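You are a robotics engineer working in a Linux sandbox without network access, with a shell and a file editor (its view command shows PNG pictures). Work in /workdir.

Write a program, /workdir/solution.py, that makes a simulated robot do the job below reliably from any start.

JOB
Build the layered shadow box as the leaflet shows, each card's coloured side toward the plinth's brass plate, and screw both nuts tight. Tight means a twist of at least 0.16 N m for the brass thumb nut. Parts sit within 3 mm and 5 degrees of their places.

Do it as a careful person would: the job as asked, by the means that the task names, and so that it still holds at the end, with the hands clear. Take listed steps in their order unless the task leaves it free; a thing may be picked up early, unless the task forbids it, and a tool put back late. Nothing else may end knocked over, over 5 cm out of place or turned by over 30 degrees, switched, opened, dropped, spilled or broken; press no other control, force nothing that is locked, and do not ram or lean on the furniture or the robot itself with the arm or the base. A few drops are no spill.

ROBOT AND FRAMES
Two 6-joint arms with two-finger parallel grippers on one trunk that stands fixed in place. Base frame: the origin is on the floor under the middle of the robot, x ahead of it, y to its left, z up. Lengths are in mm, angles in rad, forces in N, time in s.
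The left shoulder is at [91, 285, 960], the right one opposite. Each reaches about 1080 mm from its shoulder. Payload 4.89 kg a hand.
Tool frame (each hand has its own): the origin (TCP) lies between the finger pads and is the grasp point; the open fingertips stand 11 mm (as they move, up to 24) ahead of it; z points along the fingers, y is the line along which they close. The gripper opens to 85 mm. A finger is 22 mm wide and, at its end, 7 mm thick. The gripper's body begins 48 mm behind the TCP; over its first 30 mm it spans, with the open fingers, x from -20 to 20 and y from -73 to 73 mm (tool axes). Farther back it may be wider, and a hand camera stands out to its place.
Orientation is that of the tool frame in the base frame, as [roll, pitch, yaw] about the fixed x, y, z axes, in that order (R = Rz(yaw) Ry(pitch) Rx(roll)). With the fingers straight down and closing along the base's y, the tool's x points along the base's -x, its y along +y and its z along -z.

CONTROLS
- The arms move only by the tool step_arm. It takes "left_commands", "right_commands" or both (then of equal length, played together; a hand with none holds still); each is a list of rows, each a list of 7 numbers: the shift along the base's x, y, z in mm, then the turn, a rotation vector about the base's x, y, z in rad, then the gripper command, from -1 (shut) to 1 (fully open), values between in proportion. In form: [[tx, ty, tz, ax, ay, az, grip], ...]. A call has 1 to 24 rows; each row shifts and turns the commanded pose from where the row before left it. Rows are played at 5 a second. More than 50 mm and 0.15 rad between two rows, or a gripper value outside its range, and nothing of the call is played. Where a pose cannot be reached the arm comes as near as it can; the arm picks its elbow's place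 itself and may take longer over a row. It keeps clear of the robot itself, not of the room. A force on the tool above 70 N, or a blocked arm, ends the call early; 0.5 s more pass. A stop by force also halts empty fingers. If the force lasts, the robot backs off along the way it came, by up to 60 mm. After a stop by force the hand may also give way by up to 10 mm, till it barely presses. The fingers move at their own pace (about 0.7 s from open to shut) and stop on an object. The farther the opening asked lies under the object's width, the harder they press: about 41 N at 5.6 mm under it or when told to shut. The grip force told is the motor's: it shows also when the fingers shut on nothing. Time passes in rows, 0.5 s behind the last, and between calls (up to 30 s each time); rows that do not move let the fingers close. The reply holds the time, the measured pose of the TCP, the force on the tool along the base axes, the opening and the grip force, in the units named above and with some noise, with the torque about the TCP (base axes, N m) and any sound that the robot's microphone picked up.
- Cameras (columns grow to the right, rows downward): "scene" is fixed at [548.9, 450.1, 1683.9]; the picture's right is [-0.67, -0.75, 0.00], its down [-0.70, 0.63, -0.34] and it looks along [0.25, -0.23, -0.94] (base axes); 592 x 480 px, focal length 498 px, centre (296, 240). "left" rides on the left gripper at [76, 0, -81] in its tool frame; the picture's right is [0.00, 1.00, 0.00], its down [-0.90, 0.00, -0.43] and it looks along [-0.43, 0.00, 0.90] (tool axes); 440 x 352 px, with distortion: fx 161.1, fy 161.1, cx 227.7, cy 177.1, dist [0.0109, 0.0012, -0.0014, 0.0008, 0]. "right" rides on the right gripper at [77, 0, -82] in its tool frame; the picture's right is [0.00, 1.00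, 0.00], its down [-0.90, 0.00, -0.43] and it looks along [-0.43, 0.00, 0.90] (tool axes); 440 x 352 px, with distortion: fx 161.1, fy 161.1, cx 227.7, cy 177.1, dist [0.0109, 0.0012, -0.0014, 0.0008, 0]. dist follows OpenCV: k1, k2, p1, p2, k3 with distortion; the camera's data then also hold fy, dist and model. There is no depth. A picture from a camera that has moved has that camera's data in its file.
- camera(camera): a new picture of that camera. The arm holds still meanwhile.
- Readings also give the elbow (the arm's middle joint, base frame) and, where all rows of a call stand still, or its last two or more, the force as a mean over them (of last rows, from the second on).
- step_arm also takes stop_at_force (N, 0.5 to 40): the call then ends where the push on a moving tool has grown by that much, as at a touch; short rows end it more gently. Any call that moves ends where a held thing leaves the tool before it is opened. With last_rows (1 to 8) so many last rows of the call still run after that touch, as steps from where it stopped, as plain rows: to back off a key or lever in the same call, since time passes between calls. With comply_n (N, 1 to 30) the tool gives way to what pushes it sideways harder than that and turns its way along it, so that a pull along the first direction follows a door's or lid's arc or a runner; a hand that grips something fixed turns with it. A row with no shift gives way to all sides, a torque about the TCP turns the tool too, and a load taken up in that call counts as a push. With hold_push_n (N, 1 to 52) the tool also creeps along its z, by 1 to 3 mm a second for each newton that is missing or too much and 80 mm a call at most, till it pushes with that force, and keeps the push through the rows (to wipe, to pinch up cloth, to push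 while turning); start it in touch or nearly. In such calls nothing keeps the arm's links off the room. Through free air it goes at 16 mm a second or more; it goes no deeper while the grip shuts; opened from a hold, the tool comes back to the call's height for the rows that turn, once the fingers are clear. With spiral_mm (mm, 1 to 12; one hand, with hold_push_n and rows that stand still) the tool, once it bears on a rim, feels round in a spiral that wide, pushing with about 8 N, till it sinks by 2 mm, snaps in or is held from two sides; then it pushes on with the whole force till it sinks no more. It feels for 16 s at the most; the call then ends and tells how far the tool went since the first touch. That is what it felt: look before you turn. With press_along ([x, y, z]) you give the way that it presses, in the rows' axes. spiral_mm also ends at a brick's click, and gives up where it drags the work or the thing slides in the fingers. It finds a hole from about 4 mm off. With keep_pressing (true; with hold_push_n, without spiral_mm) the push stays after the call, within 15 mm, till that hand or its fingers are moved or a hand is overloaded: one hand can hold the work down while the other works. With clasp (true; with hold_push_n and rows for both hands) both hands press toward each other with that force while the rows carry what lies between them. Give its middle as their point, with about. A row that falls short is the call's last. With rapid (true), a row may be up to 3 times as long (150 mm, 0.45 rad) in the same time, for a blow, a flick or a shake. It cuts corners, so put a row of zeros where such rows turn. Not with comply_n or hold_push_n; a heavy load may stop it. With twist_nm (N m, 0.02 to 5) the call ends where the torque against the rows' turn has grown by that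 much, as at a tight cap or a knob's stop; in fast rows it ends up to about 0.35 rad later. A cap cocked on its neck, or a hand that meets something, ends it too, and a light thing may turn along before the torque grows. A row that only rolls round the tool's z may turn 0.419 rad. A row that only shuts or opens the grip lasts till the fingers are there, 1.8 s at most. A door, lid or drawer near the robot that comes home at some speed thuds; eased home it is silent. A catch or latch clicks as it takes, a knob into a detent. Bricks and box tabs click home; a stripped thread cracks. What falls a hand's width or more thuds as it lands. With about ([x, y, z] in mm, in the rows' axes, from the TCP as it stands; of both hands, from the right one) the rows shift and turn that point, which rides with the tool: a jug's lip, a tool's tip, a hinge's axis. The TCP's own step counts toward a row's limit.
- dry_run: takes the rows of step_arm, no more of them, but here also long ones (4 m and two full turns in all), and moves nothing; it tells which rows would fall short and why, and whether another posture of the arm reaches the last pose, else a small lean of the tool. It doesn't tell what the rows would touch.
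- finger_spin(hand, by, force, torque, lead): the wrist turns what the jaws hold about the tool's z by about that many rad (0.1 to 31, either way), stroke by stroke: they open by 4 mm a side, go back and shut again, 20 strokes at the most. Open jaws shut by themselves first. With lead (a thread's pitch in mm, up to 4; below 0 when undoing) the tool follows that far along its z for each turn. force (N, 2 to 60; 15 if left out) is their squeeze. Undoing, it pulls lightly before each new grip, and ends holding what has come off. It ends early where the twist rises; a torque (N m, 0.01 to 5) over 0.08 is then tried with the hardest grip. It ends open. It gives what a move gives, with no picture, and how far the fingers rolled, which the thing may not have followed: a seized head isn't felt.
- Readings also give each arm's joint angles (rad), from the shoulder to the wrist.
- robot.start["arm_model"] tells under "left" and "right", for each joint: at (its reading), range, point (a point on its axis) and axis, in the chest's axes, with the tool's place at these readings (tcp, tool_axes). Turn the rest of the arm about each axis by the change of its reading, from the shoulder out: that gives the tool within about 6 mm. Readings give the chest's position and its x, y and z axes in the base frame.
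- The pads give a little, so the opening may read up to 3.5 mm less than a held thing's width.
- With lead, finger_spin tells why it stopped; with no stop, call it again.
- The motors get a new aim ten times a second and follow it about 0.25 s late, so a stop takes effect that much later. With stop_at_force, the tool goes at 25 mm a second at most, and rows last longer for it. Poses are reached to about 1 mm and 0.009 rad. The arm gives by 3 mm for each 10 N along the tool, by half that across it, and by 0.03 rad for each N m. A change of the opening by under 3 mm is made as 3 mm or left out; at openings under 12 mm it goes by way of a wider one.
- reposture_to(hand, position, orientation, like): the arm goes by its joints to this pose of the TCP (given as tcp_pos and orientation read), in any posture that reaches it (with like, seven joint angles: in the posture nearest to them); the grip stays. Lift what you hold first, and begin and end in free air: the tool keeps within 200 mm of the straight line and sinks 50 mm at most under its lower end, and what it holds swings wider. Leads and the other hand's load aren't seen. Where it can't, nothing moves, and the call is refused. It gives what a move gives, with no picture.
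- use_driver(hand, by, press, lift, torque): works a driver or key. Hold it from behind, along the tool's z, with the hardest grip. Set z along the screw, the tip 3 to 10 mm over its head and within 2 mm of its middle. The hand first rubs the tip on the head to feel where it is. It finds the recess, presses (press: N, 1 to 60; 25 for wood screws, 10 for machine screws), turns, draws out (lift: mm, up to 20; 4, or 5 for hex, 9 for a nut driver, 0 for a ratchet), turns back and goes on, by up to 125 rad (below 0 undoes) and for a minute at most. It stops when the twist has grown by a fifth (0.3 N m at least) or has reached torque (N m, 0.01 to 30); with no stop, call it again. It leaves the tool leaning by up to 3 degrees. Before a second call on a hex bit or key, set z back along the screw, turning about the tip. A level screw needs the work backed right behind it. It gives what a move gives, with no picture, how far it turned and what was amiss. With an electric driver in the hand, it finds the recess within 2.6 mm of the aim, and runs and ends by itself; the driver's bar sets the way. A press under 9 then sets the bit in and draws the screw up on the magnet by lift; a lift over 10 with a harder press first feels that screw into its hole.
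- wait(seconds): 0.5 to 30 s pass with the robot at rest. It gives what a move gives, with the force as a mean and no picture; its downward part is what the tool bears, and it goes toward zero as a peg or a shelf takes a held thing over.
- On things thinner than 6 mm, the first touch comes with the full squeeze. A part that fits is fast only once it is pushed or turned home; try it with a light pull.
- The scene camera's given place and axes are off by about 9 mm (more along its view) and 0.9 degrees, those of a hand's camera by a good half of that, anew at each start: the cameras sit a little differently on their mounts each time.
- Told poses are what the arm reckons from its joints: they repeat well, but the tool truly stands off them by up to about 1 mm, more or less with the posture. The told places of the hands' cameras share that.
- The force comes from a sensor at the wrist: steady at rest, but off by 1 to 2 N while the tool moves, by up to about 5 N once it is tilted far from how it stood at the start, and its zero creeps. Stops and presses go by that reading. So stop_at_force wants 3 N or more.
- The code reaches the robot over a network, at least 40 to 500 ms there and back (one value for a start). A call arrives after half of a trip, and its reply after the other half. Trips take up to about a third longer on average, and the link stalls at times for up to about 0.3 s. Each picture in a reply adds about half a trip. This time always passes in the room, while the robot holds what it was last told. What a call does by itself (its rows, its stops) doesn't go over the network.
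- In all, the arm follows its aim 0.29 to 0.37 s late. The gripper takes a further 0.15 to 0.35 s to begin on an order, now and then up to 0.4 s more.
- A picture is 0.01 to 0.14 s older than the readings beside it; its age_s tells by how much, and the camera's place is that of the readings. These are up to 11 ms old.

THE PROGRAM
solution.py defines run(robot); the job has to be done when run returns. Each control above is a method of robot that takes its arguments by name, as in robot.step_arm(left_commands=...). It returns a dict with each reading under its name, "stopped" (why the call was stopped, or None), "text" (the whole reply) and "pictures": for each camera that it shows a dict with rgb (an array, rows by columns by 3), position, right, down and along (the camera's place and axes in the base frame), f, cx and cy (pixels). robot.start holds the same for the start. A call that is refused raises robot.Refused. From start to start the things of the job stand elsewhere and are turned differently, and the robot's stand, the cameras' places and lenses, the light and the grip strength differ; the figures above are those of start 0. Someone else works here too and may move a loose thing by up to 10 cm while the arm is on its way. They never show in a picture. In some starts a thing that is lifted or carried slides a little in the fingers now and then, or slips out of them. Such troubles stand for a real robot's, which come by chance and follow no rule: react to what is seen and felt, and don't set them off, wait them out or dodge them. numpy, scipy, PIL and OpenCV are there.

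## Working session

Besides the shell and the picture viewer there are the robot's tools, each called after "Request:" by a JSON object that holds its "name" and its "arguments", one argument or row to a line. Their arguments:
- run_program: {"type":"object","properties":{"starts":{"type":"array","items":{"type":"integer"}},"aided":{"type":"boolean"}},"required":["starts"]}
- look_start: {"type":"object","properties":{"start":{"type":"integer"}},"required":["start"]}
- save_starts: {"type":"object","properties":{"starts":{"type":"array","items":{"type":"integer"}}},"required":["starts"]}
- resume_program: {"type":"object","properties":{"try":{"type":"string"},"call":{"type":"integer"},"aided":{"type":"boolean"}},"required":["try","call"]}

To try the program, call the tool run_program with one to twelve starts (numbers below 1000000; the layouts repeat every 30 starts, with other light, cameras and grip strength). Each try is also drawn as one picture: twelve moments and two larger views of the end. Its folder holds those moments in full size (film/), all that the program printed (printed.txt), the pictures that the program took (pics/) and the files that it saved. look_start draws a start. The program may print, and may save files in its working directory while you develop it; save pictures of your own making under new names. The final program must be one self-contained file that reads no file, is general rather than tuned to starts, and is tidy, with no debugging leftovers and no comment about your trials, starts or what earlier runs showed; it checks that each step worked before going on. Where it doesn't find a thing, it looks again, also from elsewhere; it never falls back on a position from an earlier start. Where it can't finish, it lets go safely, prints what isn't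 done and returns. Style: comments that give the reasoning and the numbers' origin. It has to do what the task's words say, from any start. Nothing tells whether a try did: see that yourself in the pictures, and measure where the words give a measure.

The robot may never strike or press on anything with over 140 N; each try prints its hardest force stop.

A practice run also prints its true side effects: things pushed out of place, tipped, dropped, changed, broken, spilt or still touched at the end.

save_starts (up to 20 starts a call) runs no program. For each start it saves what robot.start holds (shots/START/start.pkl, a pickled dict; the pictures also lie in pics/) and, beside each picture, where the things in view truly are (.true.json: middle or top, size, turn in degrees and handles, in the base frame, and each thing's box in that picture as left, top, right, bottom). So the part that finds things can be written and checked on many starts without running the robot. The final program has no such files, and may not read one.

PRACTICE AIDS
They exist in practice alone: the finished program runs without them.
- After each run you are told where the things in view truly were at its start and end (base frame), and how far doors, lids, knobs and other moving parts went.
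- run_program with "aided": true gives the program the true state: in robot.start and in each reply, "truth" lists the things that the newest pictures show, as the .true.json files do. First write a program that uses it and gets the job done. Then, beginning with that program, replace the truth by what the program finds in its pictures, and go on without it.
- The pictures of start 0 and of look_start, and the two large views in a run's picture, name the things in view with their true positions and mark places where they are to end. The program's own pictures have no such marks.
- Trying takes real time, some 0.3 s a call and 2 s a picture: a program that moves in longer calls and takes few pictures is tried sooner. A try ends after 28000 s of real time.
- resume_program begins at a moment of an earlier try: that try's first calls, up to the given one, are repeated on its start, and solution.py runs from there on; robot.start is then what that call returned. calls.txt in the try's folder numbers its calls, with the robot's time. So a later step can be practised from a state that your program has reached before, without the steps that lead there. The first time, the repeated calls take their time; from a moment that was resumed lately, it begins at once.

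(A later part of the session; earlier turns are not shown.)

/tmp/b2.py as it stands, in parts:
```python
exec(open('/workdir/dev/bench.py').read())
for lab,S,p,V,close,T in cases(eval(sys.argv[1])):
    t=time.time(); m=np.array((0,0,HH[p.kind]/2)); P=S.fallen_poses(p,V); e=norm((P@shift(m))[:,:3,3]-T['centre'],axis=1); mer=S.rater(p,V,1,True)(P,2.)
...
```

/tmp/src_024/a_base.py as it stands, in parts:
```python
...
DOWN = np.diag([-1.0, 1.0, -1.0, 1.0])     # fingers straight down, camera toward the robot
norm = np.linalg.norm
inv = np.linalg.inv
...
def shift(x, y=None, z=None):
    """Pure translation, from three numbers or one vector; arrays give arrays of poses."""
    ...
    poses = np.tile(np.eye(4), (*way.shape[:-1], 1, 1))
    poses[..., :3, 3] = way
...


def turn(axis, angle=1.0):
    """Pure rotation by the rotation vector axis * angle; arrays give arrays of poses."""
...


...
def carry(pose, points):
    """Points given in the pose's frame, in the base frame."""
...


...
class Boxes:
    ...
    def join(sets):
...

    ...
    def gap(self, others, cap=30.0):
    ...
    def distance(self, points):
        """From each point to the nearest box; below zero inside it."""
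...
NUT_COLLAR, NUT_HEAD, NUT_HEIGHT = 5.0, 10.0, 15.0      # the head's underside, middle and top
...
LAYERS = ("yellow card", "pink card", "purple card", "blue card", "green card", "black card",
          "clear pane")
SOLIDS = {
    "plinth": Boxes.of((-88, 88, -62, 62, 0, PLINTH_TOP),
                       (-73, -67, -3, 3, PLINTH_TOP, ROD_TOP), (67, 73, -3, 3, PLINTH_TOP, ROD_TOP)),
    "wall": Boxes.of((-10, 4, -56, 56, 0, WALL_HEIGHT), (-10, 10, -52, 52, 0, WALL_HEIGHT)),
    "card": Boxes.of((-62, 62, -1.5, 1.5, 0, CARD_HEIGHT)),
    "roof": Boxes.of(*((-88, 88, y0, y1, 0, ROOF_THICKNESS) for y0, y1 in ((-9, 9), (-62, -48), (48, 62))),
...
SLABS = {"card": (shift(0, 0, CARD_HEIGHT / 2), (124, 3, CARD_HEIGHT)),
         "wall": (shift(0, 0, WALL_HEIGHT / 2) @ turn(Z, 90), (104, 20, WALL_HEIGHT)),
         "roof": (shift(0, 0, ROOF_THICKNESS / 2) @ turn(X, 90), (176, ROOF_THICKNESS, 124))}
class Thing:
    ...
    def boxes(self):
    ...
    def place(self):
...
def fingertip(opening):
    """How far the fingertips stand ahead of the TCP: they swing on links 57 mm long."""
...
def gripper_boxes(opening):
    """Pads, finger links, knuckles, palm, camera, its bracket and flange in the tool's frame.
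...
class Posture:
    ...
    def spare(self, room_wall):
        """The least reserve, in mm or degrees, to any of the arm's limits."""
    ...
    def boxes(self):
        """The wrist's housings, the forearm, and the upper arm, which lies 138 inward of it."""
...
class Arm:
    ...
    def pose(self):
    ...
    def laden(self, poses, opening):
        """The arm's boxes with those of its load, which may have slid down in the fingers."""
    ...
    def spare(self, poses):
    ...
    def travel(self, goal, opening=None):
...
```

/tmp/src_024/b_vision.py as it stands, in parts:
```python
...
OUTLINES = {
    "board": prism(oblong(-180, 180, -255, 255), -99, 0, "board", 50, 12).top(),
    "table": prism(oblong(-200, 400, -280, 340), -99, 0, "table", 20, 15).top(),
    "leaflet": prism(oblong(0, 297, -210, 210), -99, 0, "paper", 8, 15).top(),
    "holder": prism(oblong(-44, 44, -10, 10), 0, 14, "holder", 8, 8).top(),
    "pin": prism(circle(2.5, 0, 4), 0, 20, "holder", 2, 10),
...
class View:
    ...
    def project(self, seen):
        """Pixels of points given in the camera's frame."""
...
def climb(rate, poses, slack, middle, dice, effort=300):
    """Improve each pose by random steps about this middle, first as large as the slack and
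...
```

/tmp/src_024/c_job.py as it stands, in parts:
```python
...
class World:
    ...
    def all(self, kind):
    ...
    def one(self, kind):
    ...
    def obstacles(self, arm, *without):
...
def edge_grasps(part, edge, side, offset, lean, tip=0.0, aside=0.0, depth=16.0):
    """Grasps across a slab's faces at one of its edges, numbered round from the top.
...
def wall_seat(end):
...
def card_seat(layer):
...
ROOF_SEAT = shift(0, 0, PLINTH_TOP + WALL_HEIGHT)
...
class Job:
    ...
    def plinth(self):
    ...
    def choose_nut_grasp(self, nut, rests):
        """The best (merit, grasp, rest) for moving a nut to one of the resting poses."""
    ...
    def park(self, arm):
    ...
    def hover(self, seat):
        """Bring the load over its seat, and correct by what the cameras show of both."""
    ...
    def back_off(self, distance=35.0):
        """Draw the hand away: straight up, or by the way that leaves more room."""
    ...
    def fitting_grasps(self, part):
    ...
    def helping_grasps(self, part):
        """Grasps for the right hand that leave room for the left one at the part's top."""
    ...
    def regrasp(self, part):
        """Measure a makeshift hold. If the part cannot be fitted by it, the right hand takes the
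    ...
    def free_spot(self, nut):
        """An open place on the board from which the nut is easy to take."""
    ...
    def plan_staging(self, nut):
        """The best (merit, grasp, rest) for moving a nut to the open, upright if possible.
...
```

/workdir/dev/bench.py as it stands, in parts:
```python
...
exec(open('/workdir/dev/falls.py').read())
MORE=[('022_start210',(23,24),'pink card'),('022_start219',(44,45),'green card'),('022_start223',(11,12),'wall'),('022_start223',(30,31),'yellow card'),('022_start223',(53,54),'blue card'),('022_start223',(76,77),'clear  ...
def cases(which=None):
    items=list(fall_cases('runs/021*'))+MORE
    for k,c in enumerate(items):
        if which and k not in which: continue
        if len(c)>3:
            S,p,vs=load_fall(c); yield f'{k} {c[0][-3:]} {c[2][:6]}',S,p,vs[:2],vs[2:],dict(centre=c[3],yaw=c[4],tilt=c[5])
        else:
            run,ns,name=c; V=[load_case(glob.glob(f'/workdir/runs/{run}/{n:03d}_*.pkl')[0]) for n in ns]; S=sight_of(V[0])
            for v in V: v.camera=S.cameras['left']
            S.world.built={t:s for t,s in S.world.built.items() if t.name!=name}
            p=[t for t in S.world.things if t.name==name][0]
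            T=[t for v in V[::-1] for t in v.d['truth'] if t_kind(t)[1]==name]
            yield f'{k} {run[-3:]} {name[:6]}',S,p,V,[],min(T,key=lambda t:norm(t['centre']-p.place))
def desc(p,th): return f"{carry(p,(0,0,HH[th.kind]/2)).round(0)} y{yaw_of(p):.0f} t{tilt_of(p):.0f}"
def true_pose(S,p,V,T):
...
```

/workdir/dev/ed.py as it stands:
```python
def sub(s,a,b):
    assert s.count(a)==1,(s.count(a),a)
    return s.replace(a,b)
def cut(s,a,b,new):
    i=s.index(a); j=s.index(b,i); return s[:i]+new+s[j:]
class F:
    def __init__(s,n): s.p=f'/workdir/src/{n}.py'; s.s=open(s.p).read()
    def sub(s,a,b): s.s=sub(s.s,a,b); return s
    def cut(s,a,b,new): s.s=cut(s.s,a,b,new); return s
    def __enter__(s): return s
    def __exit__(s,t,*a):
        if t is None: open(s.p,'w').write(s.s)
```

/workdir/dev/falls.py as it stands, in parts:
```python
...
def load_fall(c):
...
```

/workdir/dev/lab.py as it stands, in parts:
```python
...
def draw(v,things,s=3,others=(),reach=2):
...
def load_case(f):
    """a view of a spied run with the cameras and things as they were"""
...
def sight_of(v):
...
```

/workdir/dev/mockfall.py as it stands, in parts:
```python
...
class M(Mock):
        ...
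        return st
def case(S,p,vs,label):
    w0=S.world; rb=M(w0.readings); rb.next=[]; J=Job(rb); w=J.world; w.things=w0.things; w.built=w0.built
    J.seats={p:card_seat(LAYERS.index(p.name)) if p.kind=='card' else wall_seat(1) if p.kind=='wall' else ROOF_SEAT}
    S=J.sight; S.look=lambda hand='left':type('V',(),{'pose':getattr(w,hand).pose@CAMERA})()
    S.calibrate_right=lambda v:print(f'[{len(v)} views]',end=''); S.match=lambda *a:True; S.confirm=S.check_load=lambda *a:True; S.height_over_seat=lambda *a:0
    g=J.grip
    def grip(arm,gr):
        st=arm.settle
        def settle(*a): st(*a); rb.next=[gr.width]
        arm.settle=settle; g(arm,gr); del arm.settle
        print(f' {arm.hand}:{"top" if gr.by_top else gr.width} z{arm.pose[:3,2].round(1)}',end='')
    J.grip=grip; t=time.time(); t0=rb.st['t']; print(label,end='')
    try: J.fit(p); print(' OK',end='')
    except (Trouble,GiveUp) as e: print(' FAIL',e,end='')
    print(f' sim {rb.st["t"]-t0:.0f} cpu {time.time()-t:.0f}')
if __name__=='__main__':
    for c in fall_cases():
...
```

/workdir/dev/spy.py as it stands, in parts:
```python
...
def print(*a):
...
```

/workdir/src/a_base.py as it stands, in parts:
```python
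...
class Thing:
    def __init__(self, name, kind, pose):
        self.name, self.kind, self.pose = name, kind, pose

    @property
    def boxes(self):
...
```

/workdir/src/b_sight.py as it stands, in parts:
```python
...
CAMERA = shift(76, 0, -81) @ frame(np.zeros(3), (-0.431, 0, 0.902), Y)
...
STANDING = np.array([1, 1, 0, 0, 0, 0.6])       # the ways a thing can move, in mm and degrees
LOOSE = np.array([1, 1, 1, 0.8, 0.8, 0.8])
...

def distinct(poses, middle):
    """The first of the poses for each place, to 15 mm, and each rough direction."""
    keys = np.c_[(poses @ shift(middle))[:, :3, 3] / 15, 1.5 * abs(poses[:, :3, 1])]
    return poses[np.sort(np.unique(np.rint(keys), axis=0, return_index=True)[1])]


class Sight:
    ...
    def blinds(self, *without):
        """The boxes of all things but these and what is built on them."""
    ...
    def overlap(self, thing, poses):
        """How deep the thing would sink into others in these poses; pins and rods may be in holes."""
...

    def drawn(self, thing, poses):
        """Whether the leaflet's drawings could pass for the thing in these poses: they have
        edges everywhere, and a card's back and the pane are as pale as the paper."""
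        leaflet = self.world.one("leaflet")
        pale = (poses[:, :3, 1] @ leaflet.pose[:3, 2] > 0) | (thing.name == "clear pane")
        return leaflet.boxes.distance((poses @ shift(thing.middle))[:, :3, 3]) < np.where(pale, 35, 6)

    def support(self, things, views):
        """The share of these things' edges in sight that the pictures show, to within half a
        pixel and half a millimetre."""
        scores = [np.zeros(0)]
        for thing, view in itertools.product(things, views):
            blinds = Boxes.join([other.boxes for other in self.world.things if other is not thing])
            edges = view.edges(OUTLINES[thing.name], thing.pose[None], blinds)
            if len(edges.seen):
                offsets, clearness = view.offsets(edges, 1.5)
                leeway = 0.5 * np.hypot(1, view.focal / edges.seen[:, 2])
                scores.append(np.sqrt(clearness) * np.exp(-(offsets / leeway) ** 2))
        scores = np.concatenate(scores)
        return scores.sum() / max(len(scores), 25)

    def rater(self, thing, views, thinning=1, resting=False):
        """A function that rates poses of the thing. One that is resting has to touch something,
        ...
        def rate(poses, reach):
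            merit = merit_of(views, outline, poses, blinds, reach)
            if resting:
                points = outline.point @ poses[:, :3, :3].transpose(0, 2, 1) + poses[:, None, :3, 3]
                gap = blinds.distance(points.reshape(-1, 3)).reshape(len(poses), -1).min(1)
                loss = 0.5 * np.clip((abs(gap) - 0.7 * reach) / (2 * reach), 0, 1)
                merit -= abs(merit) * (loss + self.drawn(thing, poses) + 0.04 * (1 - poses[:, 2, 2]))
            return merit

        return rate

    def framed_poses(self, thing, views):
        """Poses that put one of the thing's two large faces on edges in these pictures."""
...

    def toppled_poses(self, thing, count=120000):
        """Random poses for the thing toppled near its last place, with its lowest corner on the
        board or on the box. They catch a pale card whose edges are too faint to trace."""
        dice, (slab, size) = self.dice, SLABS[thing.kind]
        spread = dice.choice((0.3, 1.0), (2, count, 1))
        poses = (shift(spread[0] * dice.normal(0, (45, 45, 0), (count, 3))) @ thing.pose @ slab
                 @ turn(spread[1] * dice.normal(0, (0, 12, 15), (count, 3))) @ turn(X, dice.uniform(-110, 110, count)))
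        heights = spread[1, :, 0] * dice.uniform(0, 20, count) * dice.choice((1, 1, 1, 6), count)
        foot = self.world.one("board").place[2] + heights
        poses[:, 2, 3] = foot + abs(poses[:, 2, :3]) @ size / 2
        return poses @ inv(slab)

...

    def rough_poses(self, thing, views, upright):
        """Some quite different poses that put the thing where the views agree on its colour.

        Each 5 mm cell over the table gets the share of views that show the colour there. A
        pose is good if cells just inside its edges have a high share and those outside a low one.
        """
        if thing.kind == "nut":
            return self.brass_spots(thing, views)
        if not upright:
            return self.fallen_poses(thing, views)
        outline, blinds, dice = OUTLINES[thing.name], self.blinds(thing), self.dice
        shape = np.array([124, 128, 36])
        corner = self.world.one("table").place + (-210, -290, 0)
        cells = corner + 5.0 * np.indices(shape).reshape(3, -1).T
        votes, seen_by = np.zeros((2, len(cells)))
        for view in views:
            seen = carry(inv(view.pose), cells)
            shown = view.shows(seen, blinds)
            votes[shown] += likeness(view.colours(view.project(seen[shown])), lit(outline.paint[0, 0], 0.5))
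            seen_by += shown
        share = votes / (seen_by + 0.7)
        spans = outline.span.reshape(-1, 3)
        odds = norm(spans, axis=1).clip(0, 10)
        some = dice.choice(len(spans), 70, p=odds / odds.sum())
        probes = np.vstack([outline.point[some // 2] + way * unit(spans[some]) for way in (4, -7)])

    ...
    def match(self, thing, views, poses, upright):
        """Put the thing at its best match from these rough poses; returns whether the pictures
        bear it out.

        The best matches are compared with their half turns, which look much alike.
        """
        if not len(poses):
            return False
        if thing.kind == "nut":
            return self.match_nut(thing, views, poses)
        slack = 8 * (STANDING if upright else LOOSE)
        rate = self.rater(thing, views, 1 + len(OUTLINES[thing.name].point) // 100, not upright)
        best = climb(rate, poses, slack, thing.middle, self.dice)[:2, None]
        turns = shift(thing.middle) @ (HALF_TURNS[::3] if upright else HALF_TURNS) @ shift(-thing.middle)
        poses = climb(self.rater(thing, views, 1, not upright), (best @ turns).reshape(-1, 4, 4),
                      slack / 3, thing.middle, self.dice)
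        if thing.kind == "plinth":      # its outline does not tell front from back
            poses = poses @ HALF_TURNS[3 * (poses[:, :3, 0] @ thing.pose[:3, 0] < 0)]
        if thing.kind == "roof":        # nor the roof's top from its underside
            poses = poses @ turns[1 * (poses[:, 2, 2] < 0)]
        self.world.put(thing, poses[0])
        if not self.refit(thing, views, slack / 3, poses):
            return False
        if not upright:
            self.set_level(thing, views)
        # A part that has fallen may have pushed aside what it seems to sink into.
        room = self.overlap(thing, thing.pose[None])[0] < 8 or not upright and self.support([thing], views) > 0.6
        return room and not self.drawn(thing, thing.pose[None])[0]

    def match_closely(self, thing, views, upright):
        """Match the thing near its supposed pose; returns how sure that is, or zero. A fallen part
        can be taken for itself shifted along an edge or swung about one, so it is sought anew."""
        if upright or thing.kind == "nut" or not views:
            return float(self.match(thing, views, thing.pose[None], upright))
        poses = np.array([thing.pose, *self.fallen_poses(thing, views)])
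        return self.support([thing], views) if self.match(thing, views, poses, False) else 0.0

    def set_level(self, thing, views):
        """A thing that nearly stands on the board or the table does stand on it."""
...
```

View /tmp/v.png

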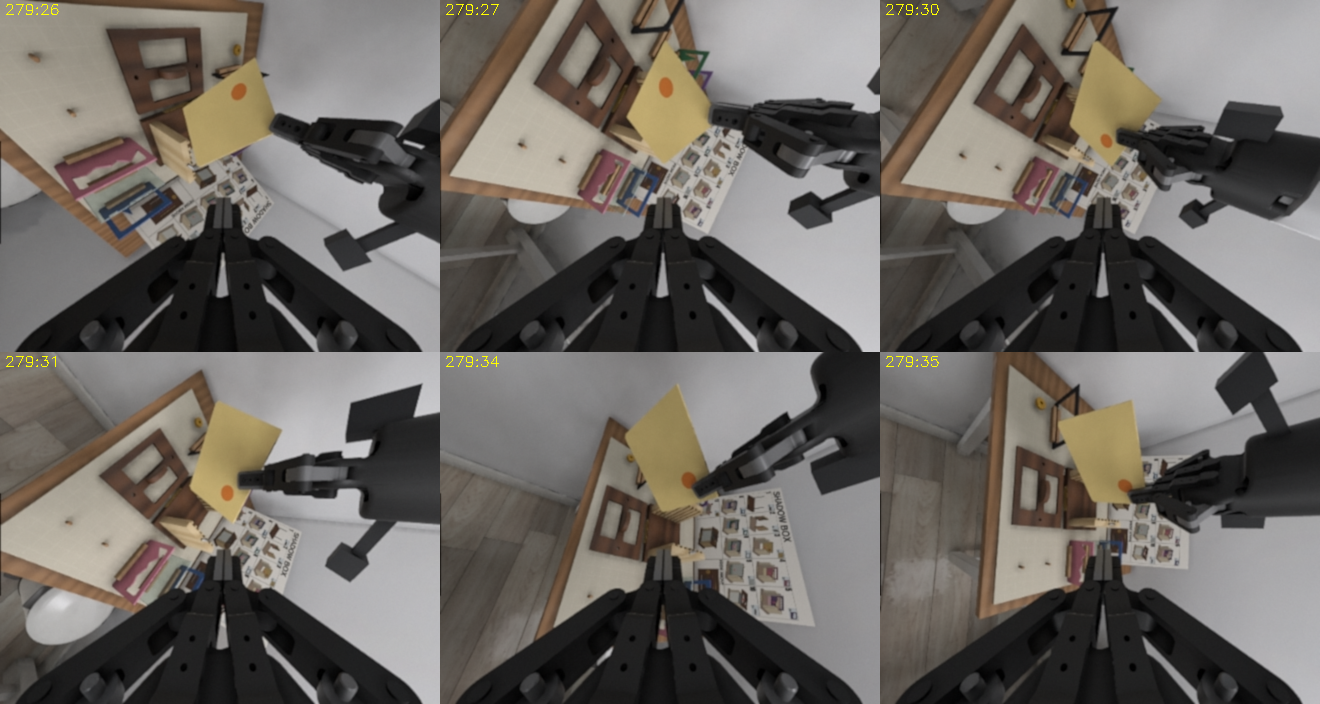

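```bash
cd /workdir; cat > dev/mockpass.py <<'E'
"""kinematic test of the regrasp from random makeshift holds: mockpass.py seed count"""
src=open('/workdir/dev/mockfall.py').read().split("def case")[0]; exec(src)
rng=np.random.default_rng(int(sys.argv[1])); STATES=['024_start286:39','024_start279:25','024_start283:29','023_start249:38','022_start223:12']
def job_of(tag):
    run,n=tag.split(':'); S0=sight_of(load_case(glob.glob(f'/workdir/runs/{run}/{int(n):03d}_*.pkl')[0])); w0=S0.world
    rb=M(w0.readings); rb.next=[]; J=Job(rb); w=J.world; w.things=w0.things; w.built=w0.built; S=J.sight
    S.look=lambda hand='left':type('V',(),{'pose':getattr(w,hand).pose@CAMERA})()
    S.calibrate_right=lambda v:None; S.match=lambda *a:True; S.confirm=S.check_load=lambda *a:True; S.height_over_seat=lambda *a:0
    g=J.grip; J.grips=[]
    def grip(arm,gr):
        st=arm.settle
        def settle(*a): st(*a); rb.next=[gr.width]
        arm.settle=settle
        try: g(arm,gr)
        finally: del arm.settle
        J.grips.append(arm.hand[0])
    J.grip=grip; return J,rb
if __name__=='__main__':
  for k in range(int(sys.argv[2])):
    tag=STATES[k%len(STATES)]; J,rb=job_of(tag); w=J.world; J.dice=rng; kind=rng.choice(['card','card','card','wall','roof'])
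    free=[t for t in w.all(kind) if t not in w.built] or [w.all(kind)[-1]]; p=free[0]; w.built.pop(p,None)
    J.seats={p:card_seat(LAYERS.index(p.name)) if kind=='card' else inv(J.plinth.pose)@(p.pose if abs(p.place[2]-769)<3 else J.plinth.pose@wall_seat(1)) if kind=='wall' else ROOF_SEAT}
    if not len(J.fitting_grasps(p).tool): continue
    g=edge_grasps(p,*rng.uniform((0,0,-1,-50,0,0,6),(4,2,1,50,0,0,16)))
    J.park(J.helper); J.arm.asked=20.; J.arm.travel(w.one('board').pose@shift(-80,0,300)@DOWN); rb.next=[g.width]; J.arm.grip(0.); J.arm.load,J.arm.hold,J.arm.first_hold=p,g.hold,None; p.pose=J.arm.pose@g.hold
    t=time.time(); errs=[]
    for _ in range(4):
        try: J.regrasp(p); J.hover(J.seats[p]); break
        except Trouble as e: errs.append(str(e)[:28]); J.back_off(15.)
    if errs: print(tag[9:],kind,carry(inv(g.hold),fingertip(0)*Z).round(),''.join(J.grips),errs,'R',J.helper.load and carry(inv(J.helper.hold),fingertip(0)*Z).round(),f'{time.time()-t:.0f}s',flush=True)
    else: print('.'+str(len(J.grips)),end='',flush=True)
E
export OMP_NUM_THREADS=1 OPENBLAS_NUM_THREADS=1; (timeout 500 python dev/mockpass.py 1 25 > /tmp/o1.txt 2>&1 & timeout 500 python dev/mockpass.py 2 25 > /tmp/o2.txt 2>&1; wait); cat /tmp/o1.txt /tmp/o2.txt | cut -c1-230
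```

```text
.2.2.2.2.2.2.2.2.2.2.2.0.2249:38 wall [ 0. 21.  9.] r ['there is no room to pass the', 'there is no room to pass the', 'there is no room to pass the', 'there is no room to pass the'] R [ -0. -36.  28.] 2s
223:12 roof [80. 36.  4.]  ['no free way for the left arm', 'no free way for the left arm', 'no free way for the left arm', 'no free way for the left arm'] R None 0s
.2.2.2.2223:12 wall [ 0.  3. 11.]  ['there is no room to pass the', 'there is no room to pass the', 'there is no room to pass the', 'there is no room to pass the'] R None 3s
.2.2.2.2.2.2.2.2.2.2.2.2.2.2.2.2.0.2.2.2.2.2.2.2.2.2.2.2.2.2
```

```bash
cd /workdir; cat > /tmp/h1.py <<'E'
import sys; sys.argv=['',1]
exec(open('/workdir/dev/mockpass.py').read().split("if __name__")[0])
J,rb=job_of('024_start286:39'); w=J.world; p=[t for t in w.things if t.name=='green card'][0]; J.seats={p:card_seat(4)}; dice=rng
H=J.helping_grasps(p); Fg=J.fitting_grasps(p); print(len(H.tool),len(Fg.tool)); J.park(J.arm)
giver,taker=w.right,w.left
for i in range(len(H.tool)):
    at=carry(H.tool[i],fingertip(0)*Z)
    if abs(at[0]+43)>4 or abs(at[2]-84)>3: continue
    giver.load,giver.hold=p,H.hold[i]; grasps=Fg
    giving = gripper_boxes(grasps.opening).at(inv(giver.hold)); room = gripper_boxes(grasps.opening).at(grasps.tool).gap(giving, 60.0); n=(room>=min(room.max(),48)).sum()
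    grasps = grasps[dice.choice(np.flatnonzero(room >= min(room.max(), 48)), 20000)]
    poses = w.one("board").pose @ shift(dice.uniform((-140, -190, 170), (-60, 0, 290), (20000, 3)))
    poses[:, :3, :3] = Rotation.from_quat(dice.normal(size=(20000, 4))).as_matrix(); poses = poses @ shift(-p.middle); giving = poses @ inv(giver.hold)
    stages = {giver: (giving, giving @ shift(-40 * Z)), taker: (poses @ grasps.tool, poses @ grasps.over)}
    merit = np.min([arm.spare(stage) for arm in stages for stage in stages[arm]], axis=0); ok=merit>8
    merit = np.where(merit > 8, merit.clip(0, 30) - grasps.penalty - 8 * sum(stages[arm][0][:, 2, 2] for arm in stages), -np.inf); best = np.argsort(-merit)[:300]
    things=J.sight.blinds(p)
    a=giver.laden(giving[best], grasps.opening).gap(w.obstacles(giver, p)) > 25; b=np.all([taker.boxes(stage[best], grasps.opening).gap(things) > 20 for stage in stages[taker]], axis=0); c=taker.boxes(stages[taker][0][best], grasps.opening).gap(giver.boxes(giving[best]), 60.0)
    print(at.round(),H.tool[i][:3,2].round(1),'room',room.max().round(),n,'reach',ok.sum(),a.sum(),b.sum(),(c>44).sum(),c.max().round(),(a&b&(c>44)).sum())
E
python /tmp/h1.py; cat > /tmp/h2.py <<'E'
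import sys; sys.argv=['',1]
exec(open('/workdir/dev/mockpass.py').read().split("if __name__")[0])
J,rb=job_of('024_start279:87'); w=J.world; nut=min(w.all('nut'),key=lambda n:n.place[2]); nut.pose=shift(769.5,311,764)@turn(X,180)
spot=J.free_spot(nut); print(spot[:3,3]); print('upright',J.choose_nut_grasp(nut, spot @ turn(Z, np.arange(0, 360, 60)))[0],'plan',J.plan_staging(nut)[0])
print('as is',J.choose_nut_grasp(nut, spot @ shift(15*Z)@turn(Z, np.arange(0, 360, 60))@turn(X,180))[0])
for h in (-90,-45,45,90): print(h,J.choose_nut_grasp(nut, spot @ shift(12 * Z) @turn(Z,h)@ turn(Y, -90) @ turn(Z, np.arange(0, 360, 20)) @ shift(-NUT_HEAD * Z))[0])
E
python /tmp/h2.py
```

```text
130 387
[-43.   0.  84.] [ 0.  0. -1.] room 59.0 6 reach 1465 296 300 298 60.0 296
[-46.   0.  84.] [1. 0. 0.] room 60.0 86 reach 378 281 297 292 60.0 274
[-46.   0.  84.] [1. 0. 0.] room 60.0 85 reach 286 257 294 280 60.0 244
[719.78 304.37 749.  ]
upright -42.2524841066828 plan -31.014636382643825
as is 80.10347492352794
-90 -0.7317872093747226
-45 -2.657430282127283
45 -2.954573117809037
90 -0.7836735796405065
```

```bash
cd /workdir
cat > /tmp/e4.py <<'E'
exec(open('/workdir/dev/ed.py').read())
with F('a_base') as f:
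    f.sub('''        self.name, self.kind, self.pose = name, kind, pose
''','''        self.name, self.kind, self.pose = name, kind, pose
        self.dropped = None         # its pose on the board right under where it last slipped
''')
with F('b_sight') as f:
    f.cut('''    def drawn(self''','''    def support(''','''    def mistaken(self, thing, poses):
        """Whether something else would pass for the thing in these poses: another card, or the
        leaflet's drawings, which are as pale as a card's back and the pane. Nor does a part that
        slips end up farther off than 200 mm."""
        leaflet, middles = self.world.one("leaflet"), (poses @ shift(thing.middle))[:, :3, 3]
        pale = (poses[:, :3, 1] @ leaflet.pose[:3, 2] > 0) | (thing.name == "clear pane")
        wrong = leaflet.boxes.distance(middles) < np.where(pale, 35, 6)
        for card in self.world.all("card"):
            if card is not thing and thing.kind == "card":
                wrong |= ((abs(carry(inv(card.pose), middles) - card.middle) < (40, 5, 40)).all(1)
                          & (abs(poses[:, :3, 1] @ card.pose[:3, 1]) > 0.98))
        if thing.dropped is not None:
            wrong |= norm((middles - thing.dropped[:3, 3])[:, :2], axis=1) > 200
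        return wrong

    def afloat(self, thing, poses):
        """How far the thing is from resting on anything; it would slide down the leaflet."""
        points = OUTLINES[thing.name].point[::2] @ poses[:, :3, :3].transpose(0, 2, 1) + poses[:, None, :3, 3]
        gaps = self.blinds(thing, self.world.one("leaflet")).distance(points.reshape(-1, 3))
        return abs(gaps.reshape(len(poses), -1).min(1))

''')
    f.cut('''                points = outline.point @ poses''','''            return merit

        return rate''','''                loss = 0.5 * np.clip((self.afloat(thing, poses) - 0.7 * reach) / (2 * reach), 0, 1)
                merit -= abs(merit) * (loss + self.mistaken(thing, poses) + 0.04 * (1 - poses[:, 2, 2]))
''')
    f.cut('''    def toppled_poses(''','''    def rough_poses(''','''    def toppled_poses(self, thing, count=400000):
        """Random poses for the thing toppled near where it was lost, lying flat or leaning on
        something. They catch a pale card whose edges are too faint to trace."""
        dice, (slab, size), world = self.dice, SLABS[thing.kind], self.world
        spread = dice.choice((0.3, 1.0), (2, count, 1))
        poses = (shift(spread[0] * dice.normal(0, (45, 45, 0), (count, 3)) + dice.normal(0, 25, (count, 1)) * Y @ (
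                 lost := thing.pose if thing.dropped is None else thing.dropped)[:3, :3].T) @ lost @ slab
                 @ turn(spread[1] * dice.normal(0, (0, 12, 15), (count, 3))) @ turn(X, dice.uniform(-110, 110, count)))
        heights = dice.choice((0, 3, 20, 125), count) * dice.random(count)      # of its lowest corner
        poses[:, 2, 3] = world.one("board").place[2] + heights + abs(poses[:, 2, :3]) @ size / 2
        props, keep = self.blinds(thing, world.one("board"), world.one("table")), []
        for some in np.array_split(poses @ inv(slab), count // 2000):
            gap = SOLIDS[thing.kind].at(some).gap(props, 5.0)
            keep.append(some[(gap < 5) | (abs(some[:, 2, :3]).max(1) > 0.99)])
        return np.concatenate(keep)

    def fallen_poses(self, thing, views):
        """Some quite different poses in which the thing may lie, by the newest pictures."""
        rate, best = self.rater(thing, views[-4:], 1 + len(OUTLINES[thing.name].point) // 40), [thing.pose]
        for poses, depth in ((self.framed_poses(thing, views[-3:]), 15), (self.toppled_poses(thing), 8)):
            found = []
            for k in range(0, len(poses), 2000):
                some = poses[k:k + 2000]
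                some = some[(self.overlap(thing, some) < depth) & ~self.mistaken(thing, some)]
                found += zip(rate(some, 3.5), some)
            ranked = np.array([thing.pose] + [pose for _, pose in sorted(found, key=first, reverse=True)[:150]])
            best += list(distinct(ranked[1:], thing.middle, 6)[:50])
        poses = climb(rate, np.array(best), 5 * LOOSE, thing.middle, self.dice)
        return distinct(poses[~self.mistaken(thing, poses)], thing.middle)[:10]

''')
    f.cut('''def distinct(poses, middle):''','''    return poses[np.sort(''','''def distinct(poses, middle, cell=15):
    """The first of the poses for each place, to so many mm, and each rough direction."""
    keys = np.c_[(poses @ shift(middle))[:, :3, 3] / cell, 22 / cell * abs(poses[:, :3, 1])]
''')
    f.cut('''        if not upright:
            self.set_level(thing, views)''','''    def match_closely(''','''        if not upright:
            self.set_level(thing, views)
        if thing.kind == "card":        # with its rim in the same place, its window or sun decides
            poses = thing.pose @ turns
            thing.pose = poses[np.argmax(self.rater(thing, views)(poses, 2.0) + poses[:, 2, 2])]
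        pose, held = thing.pose[None], thing is self.world.left.load
        return held or (self.overlap(thing, pose)[0] < 8 and self.afloat(thing, pose)[0] < 8
                        and not self.mistaken(thing, pose)[0])

''')
    f.sub("self.rater(thing, views, 1 + len(OUTLINES[thing.name].point) // 100, not upright)","self.rater(thing, views, 1 + len(OUTLINES[thing.name].point) // 100, lying)")
    f.sub("climb(self.rater(thing, views, 1, not upright),","climb(self.rater(thing, views, 1, lying),")
    f.sub('''        slack = 8 * (STANDING if upright else LOOSE)
''','''        slack, held = 8 * (STANDING if upright else LOOSE), thing is self.world.left.load
        lying = not (upright or held)
''')
    f.sub('''        pose, held = thing.pose[None], thing is self.world.left.load
''','''        pose = thing.pose[None]
''')
E
python /tmp/e4.py; python - <<'E'
s=open('/workdir/dev/bench.py').read()
s=s.replace("('023_start257',(59,60),'roof')]","('023_start257',(59,60),'roof'),('024_start283',(28,29),'purple card'),('024_start286',(38,39),'green card'),('024_start279',(22,23),'yellow card')]")
s=s.replace("S,p,vs=load_fall(c); yield","S,p,vs=load_fall(c); p.dropped=p.pose; yield").replace("            T=[t for v in V[::-1]","            p.dropped=p.pose\n            T=[t for v in V[::-1]")
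open('/workdir/dev/bench.py','w').write(s)
E
ls runs/024_start279/02[0-5]*; export OMP_NUM_THREADS=1 OPENBLAS_NUM_THREADS=1; (python /tmp/b2.py "range(0,14)" > /tmp/o1.txt 2>&1 &  python /tmp/b2.py "range(14,27)" > /tmp/o2.txt 2>&1; wait); cat /tmp/o1.txt /tmp/o2.txt
```

```text
runs/024_start279/020_watch_right.pkl
runs/024_start279/021_confirm_left.pkl
runs/024_start279/022_hunt_left.pkl
runs/024_start279/023_hunt_left.pkl
runs/024_start279/024_look_closely_left.pkl
runs/024_start279/025_look_closely_left.pkl
0 rt0 green  cand [] 0/58 True err 118.0 tilt 104/90.0 sup 0.34 ev 0.65 9s
1 t10 pink c cand [0 1] 126/77 True err 1.0 tilt 33/34.0 sup 0.64 ev 0.89 8s
2 t12 yellow cand [0 1] 107/74 True err 1.0 tilt 42/42.0 sup 0.67 ev 0.84 8s
3 t14 yellow cand [0 1] 104/65 True err 1.0 tilt 9/9.0 sup 0.76 ev 0.77 10s
4 t14 pink c cand [0 1] 116/88 True err 4.0 tilt 93/100.0 sup 0.63 ev 0.93 11s
5 t19 wall cand [0 1] 63/0 True err 1.0 tilt 108/77.0 sup 0.66 ev 0.92 13s
6 rt2 yellow cand [0 1] 108/42 True err 1.0 tilt 29/29.0 sup 0.66 ev 0.83 8s
7 rt2 pink c cand [] 0/62 False err 6.0 tilt 28/30.0 sup 0.54 ev 0.83 7s
8 t20 pink c cand [0 1] 154/82 True err 3.0 tilt 44/46.0 sup 0.60 ev 0.90 11s
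9 rt5 yellow cand [0 1] 98/57 True err 0.0 tilt 0/0.0 sup 0.68 ev 0.74 10s
10 rt5 pink c cand [0 2] 107/88 True err 1.0 tilt 4/4.0 sup 0.64 ev 0.82 11s
11 rt8 yellow cand [0 1] 110/76 True err 2.0 tilt 91/90.0 sup 0.73 ev 0.81 7s
12 210 pink c cand [] 0/59 True err 104.0 tilt 156/40 sup 0.35 ev 0.72 8s
13 219 green  cand [0 4] 105/28 True err 1.0 tilt 44/44 sup 0.62 ev 0.80 9s
14 223 wall cand [0 1] 112/0 True err 1.0 tilt 0/0 sup 0.69 ev 0.76 15s
15 223 yellow cand [0 1] 91/37 True err 1.0 tilt 91/90 sup 0.80 ev 0.84 10s
16 223 blue c cand [0 1] 133/0 True err 1.0 tilt 92/90 sup 0.63 ev 0.80 9s
17 223 clear  cand [2 6] 45/27 True err 3.0 tilt 87/90 sup 0.58 ev 0.77 8s
18 232 yellow cand [2 3] 74/83 True err 126.0 tilt 10/90 sup 0.38 ev 0.72 8s
19 246 purple cand [] 0/50 False err 55.0 tilt 91/5 sup 0.17 ev 0.49 11s
20 249 blue c cand [0 1] 137/78 True err 1.0 tilt 39/41 sup 0.51 ev 0.81 10s
21 249 blue c cand [8] 69/40 False err 11.0 tilt 129/43 sup 0.19 ev 0.63 11s
22 249 blue c cand [0] 45/61 False err 11.0 tilt 39/31 sup 0.11 ev 0.53 11s
23 257 roof cand [1 2] 146/143 True err 1.0 tilt 8/8 sup 0.60 ev 0.67 39s
24 283 purple cand [] 0/106 True err 149.0 tilt 171/28 sup 0.38 ev 0.77 10s
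25 286 green  cand [0 1] 156/63 True err 2.0 tilt 89/90 sup 0.58 ev 0.92 10s
26 279 yellow cand [0 1] 90/32 True err 1.0 tilt 90/90 sup 0.82 ev 0.81 11s
```

```bash
cd /workdir; cat > /tmp/b4.py <<'E'
exec(open('/workdir/dev/bench.py').read())
ims=[]
for lab,S,p,V,close,T in cases([18,24,21]):
    m=np.array((0,0,HH[p.kind]/2)); tp=true_pose(S,p,V,T); S.match(p,V,np.array([p.pose,*S.fallen_poses(p,V)]),False); got=p.pose; others=[t for t in S.world.things if t is not p]
    v=V[1]; a=draw(v,[p],2,others); p.pose=tp; b=draw(v,[p],2,others); r=S.rater(p,V)
    print(lab,'got',desc(got,p),'true',desc(tp,p),T['centre'],'merit got/true',r(np.array([got,tp]),2.),'sup true',round(S.support([p],V),2),'ov',S.overlap(p,tp[None]),'mist',S.mistaken(p,tp[None]))
    for im,q in((a,got),(b,tp)):
        c=(v.project(carry(inv(v.pose),carry(q,m)))*2).astype(int); im=cv2.copyMakeBorder(im,170,170,170,170,0); ims.append(im[c[1]+20:c[1]+320,c[0]+20:c[0]+320])
cv2.imwrite('/tmp/v.png',np.vstack([np.hstack(ims[0::2]),np.hstack(ims[1::2])]))
E
python /tmp/b4.py; sed -n 1,27p src/b_vision.py; sed -n 200,250p src/b_vision.py
```

```text
18 232 yellow got [728. 436. 800.] y-90 t10 true [841. 489. 804.] y1 t91 [842.0, 486.0, 805.0] merit got/true [77.58 78.8 ] sup true 0.44 ov [7.73] mist [False]
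21 249 blue c got [932. 153. 805.] y90 t130 true [942. 153. 801.] y-91 t45 [942.0, 152.0, 802.0] merit got/true [95.88 77.15] sup true 0.27 ov [7.72] mist [False]
24 283 purple got [731. 485. 799.] y90 t172 true [883. 486. 793.] y-90 t28 [879.0, 487.0, 794.0] merit got/true [131.91  82.35] sup true 0.27 ov [4.02] mist [False]


# ------------------------------------------------------------------------------- how things look

# Colours as they show when lit from above, as shares of the cream board's colour.
PAINTS = {
    "board": (1.0, 1.0, 1.0), "table": (0.72, 0.57, 0.45), "holder": (0.84, 0.70, 0.57),
    "wall": (1.04, 0.96, 0.85), "walnut": (0.50, 0.40, 0.35), "brass": (0.79, 0.63, 0.29),
    "steel": (0.78, 0.81, 0.90), "paper": (1.05, 1.07, 1.13), "card's back": (0.87, 0.89, 0.94),
    "yellow card": (1.18, 1.09, 0.80), "pink card": (1.02, 0.68, 0.88),
    "purple card": (0.57, 0.45, 0.84), "blue card": (0.36, 0.57, 1.0),
    "green card": (0.29, 0.55, 0.43), "black card": (0.32, 0.34, 0.38),
    "clear pane": (0.86, 0.94, 1.02), "sun": (1.2, 0.68, 0.33),
}
SIDE_LIGHT = np.array([0.64, 0.62, 0.585])      # what an upright face gets: less, and warmer


def lit(paint, up):
    """How the paint shows on a face whose normal has this upward part."""
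    return paint * (SIDE_LIGHT + up * (1 - SIDE_LIGHT))


def likeness(colours, expected):
    """From 0 to 1, how well colours pass for the expected ones; hue counts more than brightness."""
    light = np.maximum((colours * expected).sum(-1) / (expected * expected).sum(-1), 0.01)
    hue = norm(colours - light[..., None] * expected, axis=-1) / (0.015 + 0.03 * colours.mean(-1))
    return 1 / (1 + hue ** 4 / 4 + (2 * np.log(light)) ** 4)
    def edges(self, outline, poses, blinds):
        """The outline's points that make clear edges in this picture, for an array of poses."""
        rel = inv(self.pose) @ poses
        sight = outline.point - inv(rel)[:, None, :3, 3]
        facing = np.einsum("nki,hni->hnk", outline.normal, sight) < 0
        pose, point = np.nonzero(facing.any(2))
        sight, facing, spin = sight[pose, point], facing[pose, point], rel[pose, :3, :3]
        plane = np.cross(sight, outline.tangent[point])
        seen, pull = (np.einsum("pij,pj->pi", spin, v) for v in (sight, plane))
        scale = self.focal / np.maximum(seen[:, 2:] * norm(pull[:, :2], axis=1, keepdims=True), 1e-6)
        wide = np.einsum("pki,pi->pk", outline.span[point], plane * scale)
        # An edge must not point at the camera, and a crease is blurred into the next edge
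        # unless both its faces are some pixels wide.
        good = norm(plane, axis=1) > 0.25 * norm(sight, axis=1)
        good &= ~facing.all(1) | (abs(wide).min(1) > 3.5)
        good[good] = self.shows(seen[good], blinds)
        pose, point, seen, pull, wide, facing = (a[good] for a in (pose, point, seen, pull * scale, wide, facing))
        # The colour is judged on the wider face; past a narrow one lies the hidden one's opposite.
        face = np.arange(len(pose)), np.argmax(np.minimum(abs(wide), 4) + 0.1 * facing, axis=1)
        normal = outline.normal[point][face] * np.where(facing[face], 1, -1)[:, None]
        up = (normal * poses[pose, 2, :3]).sum(1, keepdims=True).clip(0, 1)
        # Colour is blurred more than brightness, so a face under 4 pixels wide looks greyer.
        wide, paint = wide[face][:, None], outline.paint[point, (normal[:, 1] > 0.5).astype(int)]
        paint += (paint.mean(1, keepdims=True) - paint) * np.clip(0.5 - abs(wide) / 8, 0, 0.35)
        return Edges(pose, seen, pull * np.sign(wide), abs(wide[:, 0]), lit(paint, up))

    def beside(self, edges, reach):
        """The colours up to reach pixels inside, and that far outside, each edge."""
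        pixels, inward = self.project(edges.seen), unit(edges.pull[:, :2])
        return (self.colours(pixels + np.minimum(edges.width / 2, reach)[:, None] * inward),
                self.colours(pixels - reach * inward))

    def offsets(self, edges, reach):
        """How many pixels inward of each point the picture's edge lies, and from 0 to 1 how
        clear that edge is. Of the edges within reach, one with the right colour inside wins."""
        steps = np.arange(-reach - 1, reach + 1.1, 0.5)
        inward = unit(edges.pull[:, None, :2])
        line = self.project(edges.seen)[:, None] + steps[:, None] * inward
        profile = sum(cv2.remap(self.light, (line + k * inward[..., ::-1] * (1, -1)).astype(np.float32),
                                None, cv2.INTER_CUBIC) for k in (-1, 0, 1)) / 3
        slope = norm(profile[:, 2:] - profile[:, :-2], axis=2)
        before, here, after = slope[:, :-2], slope[:, 1:-1], slope[:, 2:]
        places = steps[2:-2] + 0.25 * (before - after) / np.minimum(before + after - 2 * here, -1e-9)
        contrast = np.where((here >= before) & (here >= after), here, 0.0)
        contrast /= np.sqrt(profile[:, 2:-2].mean(2).clip(0.01))    # grain makes about 0.03
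        inside = self.colours(line[:, 2:-2] + np.minimum(edges.width / 2, 2)[:, None, None] * inward)
        match = 0.2 + 0.8 * likeness(inside, edges.colour[:, None])
        best = np.argmax(np.sqrt(contrast) * match * np.exp(-0.5 * (steps[2:-2] / reach) ** 2), axis=1)
        best = np.arange(len(best)), best
        return places[best].clip(-reach - 1, reach + 1), match[best] * (contrast[best] / 0.15 - 0.2).clip(0, 1)
```

View /tmp/v.png

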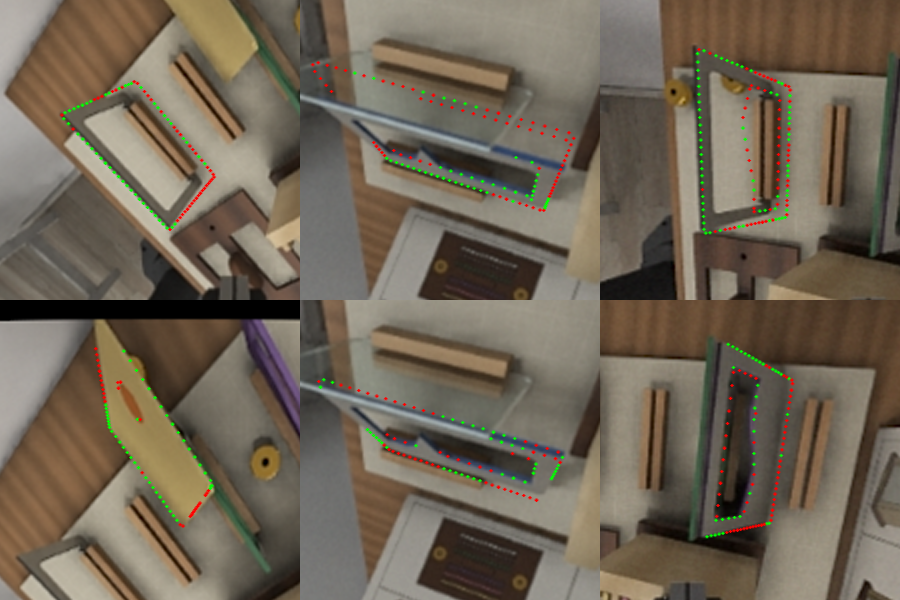

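```bash
cd /workdir; sed -n 151,199p src/b_vision.py; sed -n 251,268p src/b_vision.py
```

```text
class View:
    """One picture, freed of lens distortion, with the boxes of what the arms put in its way."""

    def __init__(self, picture, camera, blinds):
        self.camera, self.blinds = camera, blinds
        self.known = self.depth = None      # the last boxes asked about, and depths found for them
        self.told = frame(picture["position"], picture["along"], picture["right"])
        self.focal, self.middle = picture["f"], np.array([picture["cx"], picture["cy"]])
        self.size = np.array(picture["rgb"].shape[1::-1])
        lens, ideal = (np.array([[self.focal, 0, picture["cx"]], [0, fy, picture["cy"]], [0, 0, 1]])
                       for fy in (picture["fy"], self.focal))
        maps = cv2.initUndistortRectifyMap(lens, np.array(picture["dist"], float), None, ideal,
                                           tuple(self.size), cv2.CV_32FC1)
        # Blur spreads light, so edges stay in place only once the picture's gamma is undone.
        light = (picture["rgb"].astype(np.float32) / 255) ** 2.2
        self.light = cv2.remap(light, *maps, cv2.INTER_CUBIC).clip(0, 1)
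        self.smooth = cv2.GaussianBlur(self.light ** (1 / 2.2), (0, 0), 0.6)

    @property
    def pose(self):
        return self.told @ self.camera.pose

    def project(self, seen):
        """Pixels of points given in the camera's frame."""
        return self.middle + self.focal * seen[..., :2] / np.maximum(seen[..., 2:], 1.0)

    def rays(self, pixels):
        """The ways, in the base frame and 1 mm deep, in which these pixels look."""
        return np.c_[(pixels - self.middle) / self.focal, np.ones(len(pixels))] @ self.pose[:3, :3].T

    def colours(self, pixels):
        pixels = np.clip(np.rint(pixels).astype(int), 0, self.size - 1)
        return self.smooth[pixels[..., 1], pixels[..., 0]] / self.camera.white

    def shows(self, seen, blinds):
        """Which of these points are in the picture and behind none of the boxes."""
        pixels = self.project(seen)
        inside = (seen[:, 2] > 25) & ((pixels > 15) & (pixels < self.size - 15)).all(1)
        if blinds is not self.known:
            self.known, self.depth = blinds, np.zeros(self.size.prod())
        cells = (np.rint(pixels[inside] / 1.5) @ (1, self.size[0])).astype(int)
        new = np.unique(cells[self.depth[cells] == 0])
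        rays = self.rays(1.5 * np.c_[new % self.size[0], new // self.size[0]])
        boxes = Boxes.join([self.blinds, blinds])
        boxes.half += 1.0
        self.depth[new] = boxes.hit(self.pose[:3, 3], rays)
        inside[inside] = self.depth[cells] > seen[inside, 2] - 7
        return inside

    def strokes(self, paint, place):
        """The ends, in pixels, of straight edges that have this paint on their right. Those
        that are long and near the place are preferred."""
        detector = cv2.createLineSegmentDetector(quant=1.0)
        red, green, blue = np.moveaxis(self.smooth / self.camera.white, 2, 0)
        found = [detector.detect(np.uint8(np.clip(200 * image, 0, 255)))[0]
                 for image in (green, blue, 0.6 + 2 * (red - green), 0.6 + 2 * (blue - green))]
        ends = np.vstack([np.zeros((0, 1, 4))] + [some for some in found if some is not None]).reshape(-1, 2, 2)
        ends = np.vstack([ends, ends[:, ::-1]])
        way = ends[:, 1] - ends[:, 0]
        beside = self.colours(ends[:, :1] + np.array([[0.25], [0.5], [0.75]]) * way[:, None]
                              + 2.5 * unit(way)[:, None, ::-1] * (-1, 1))
        match = np.max([likeness(beside, lit(paint, up)) for up in (0.2, 0.9)], axis=0).mean(1)
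        aside = norm(np.cross(unit(self.rays(ends.mean(1))), place - self.pose[:3, 3]), axis=1)
        merit = match ** 2 * norm(way, axis=1).clip(0, 40)
        best = np.argsort(-merit / (1 + (aside / 120) ** 2))
        return ends[best[merit[best] > 4][:120]]
```

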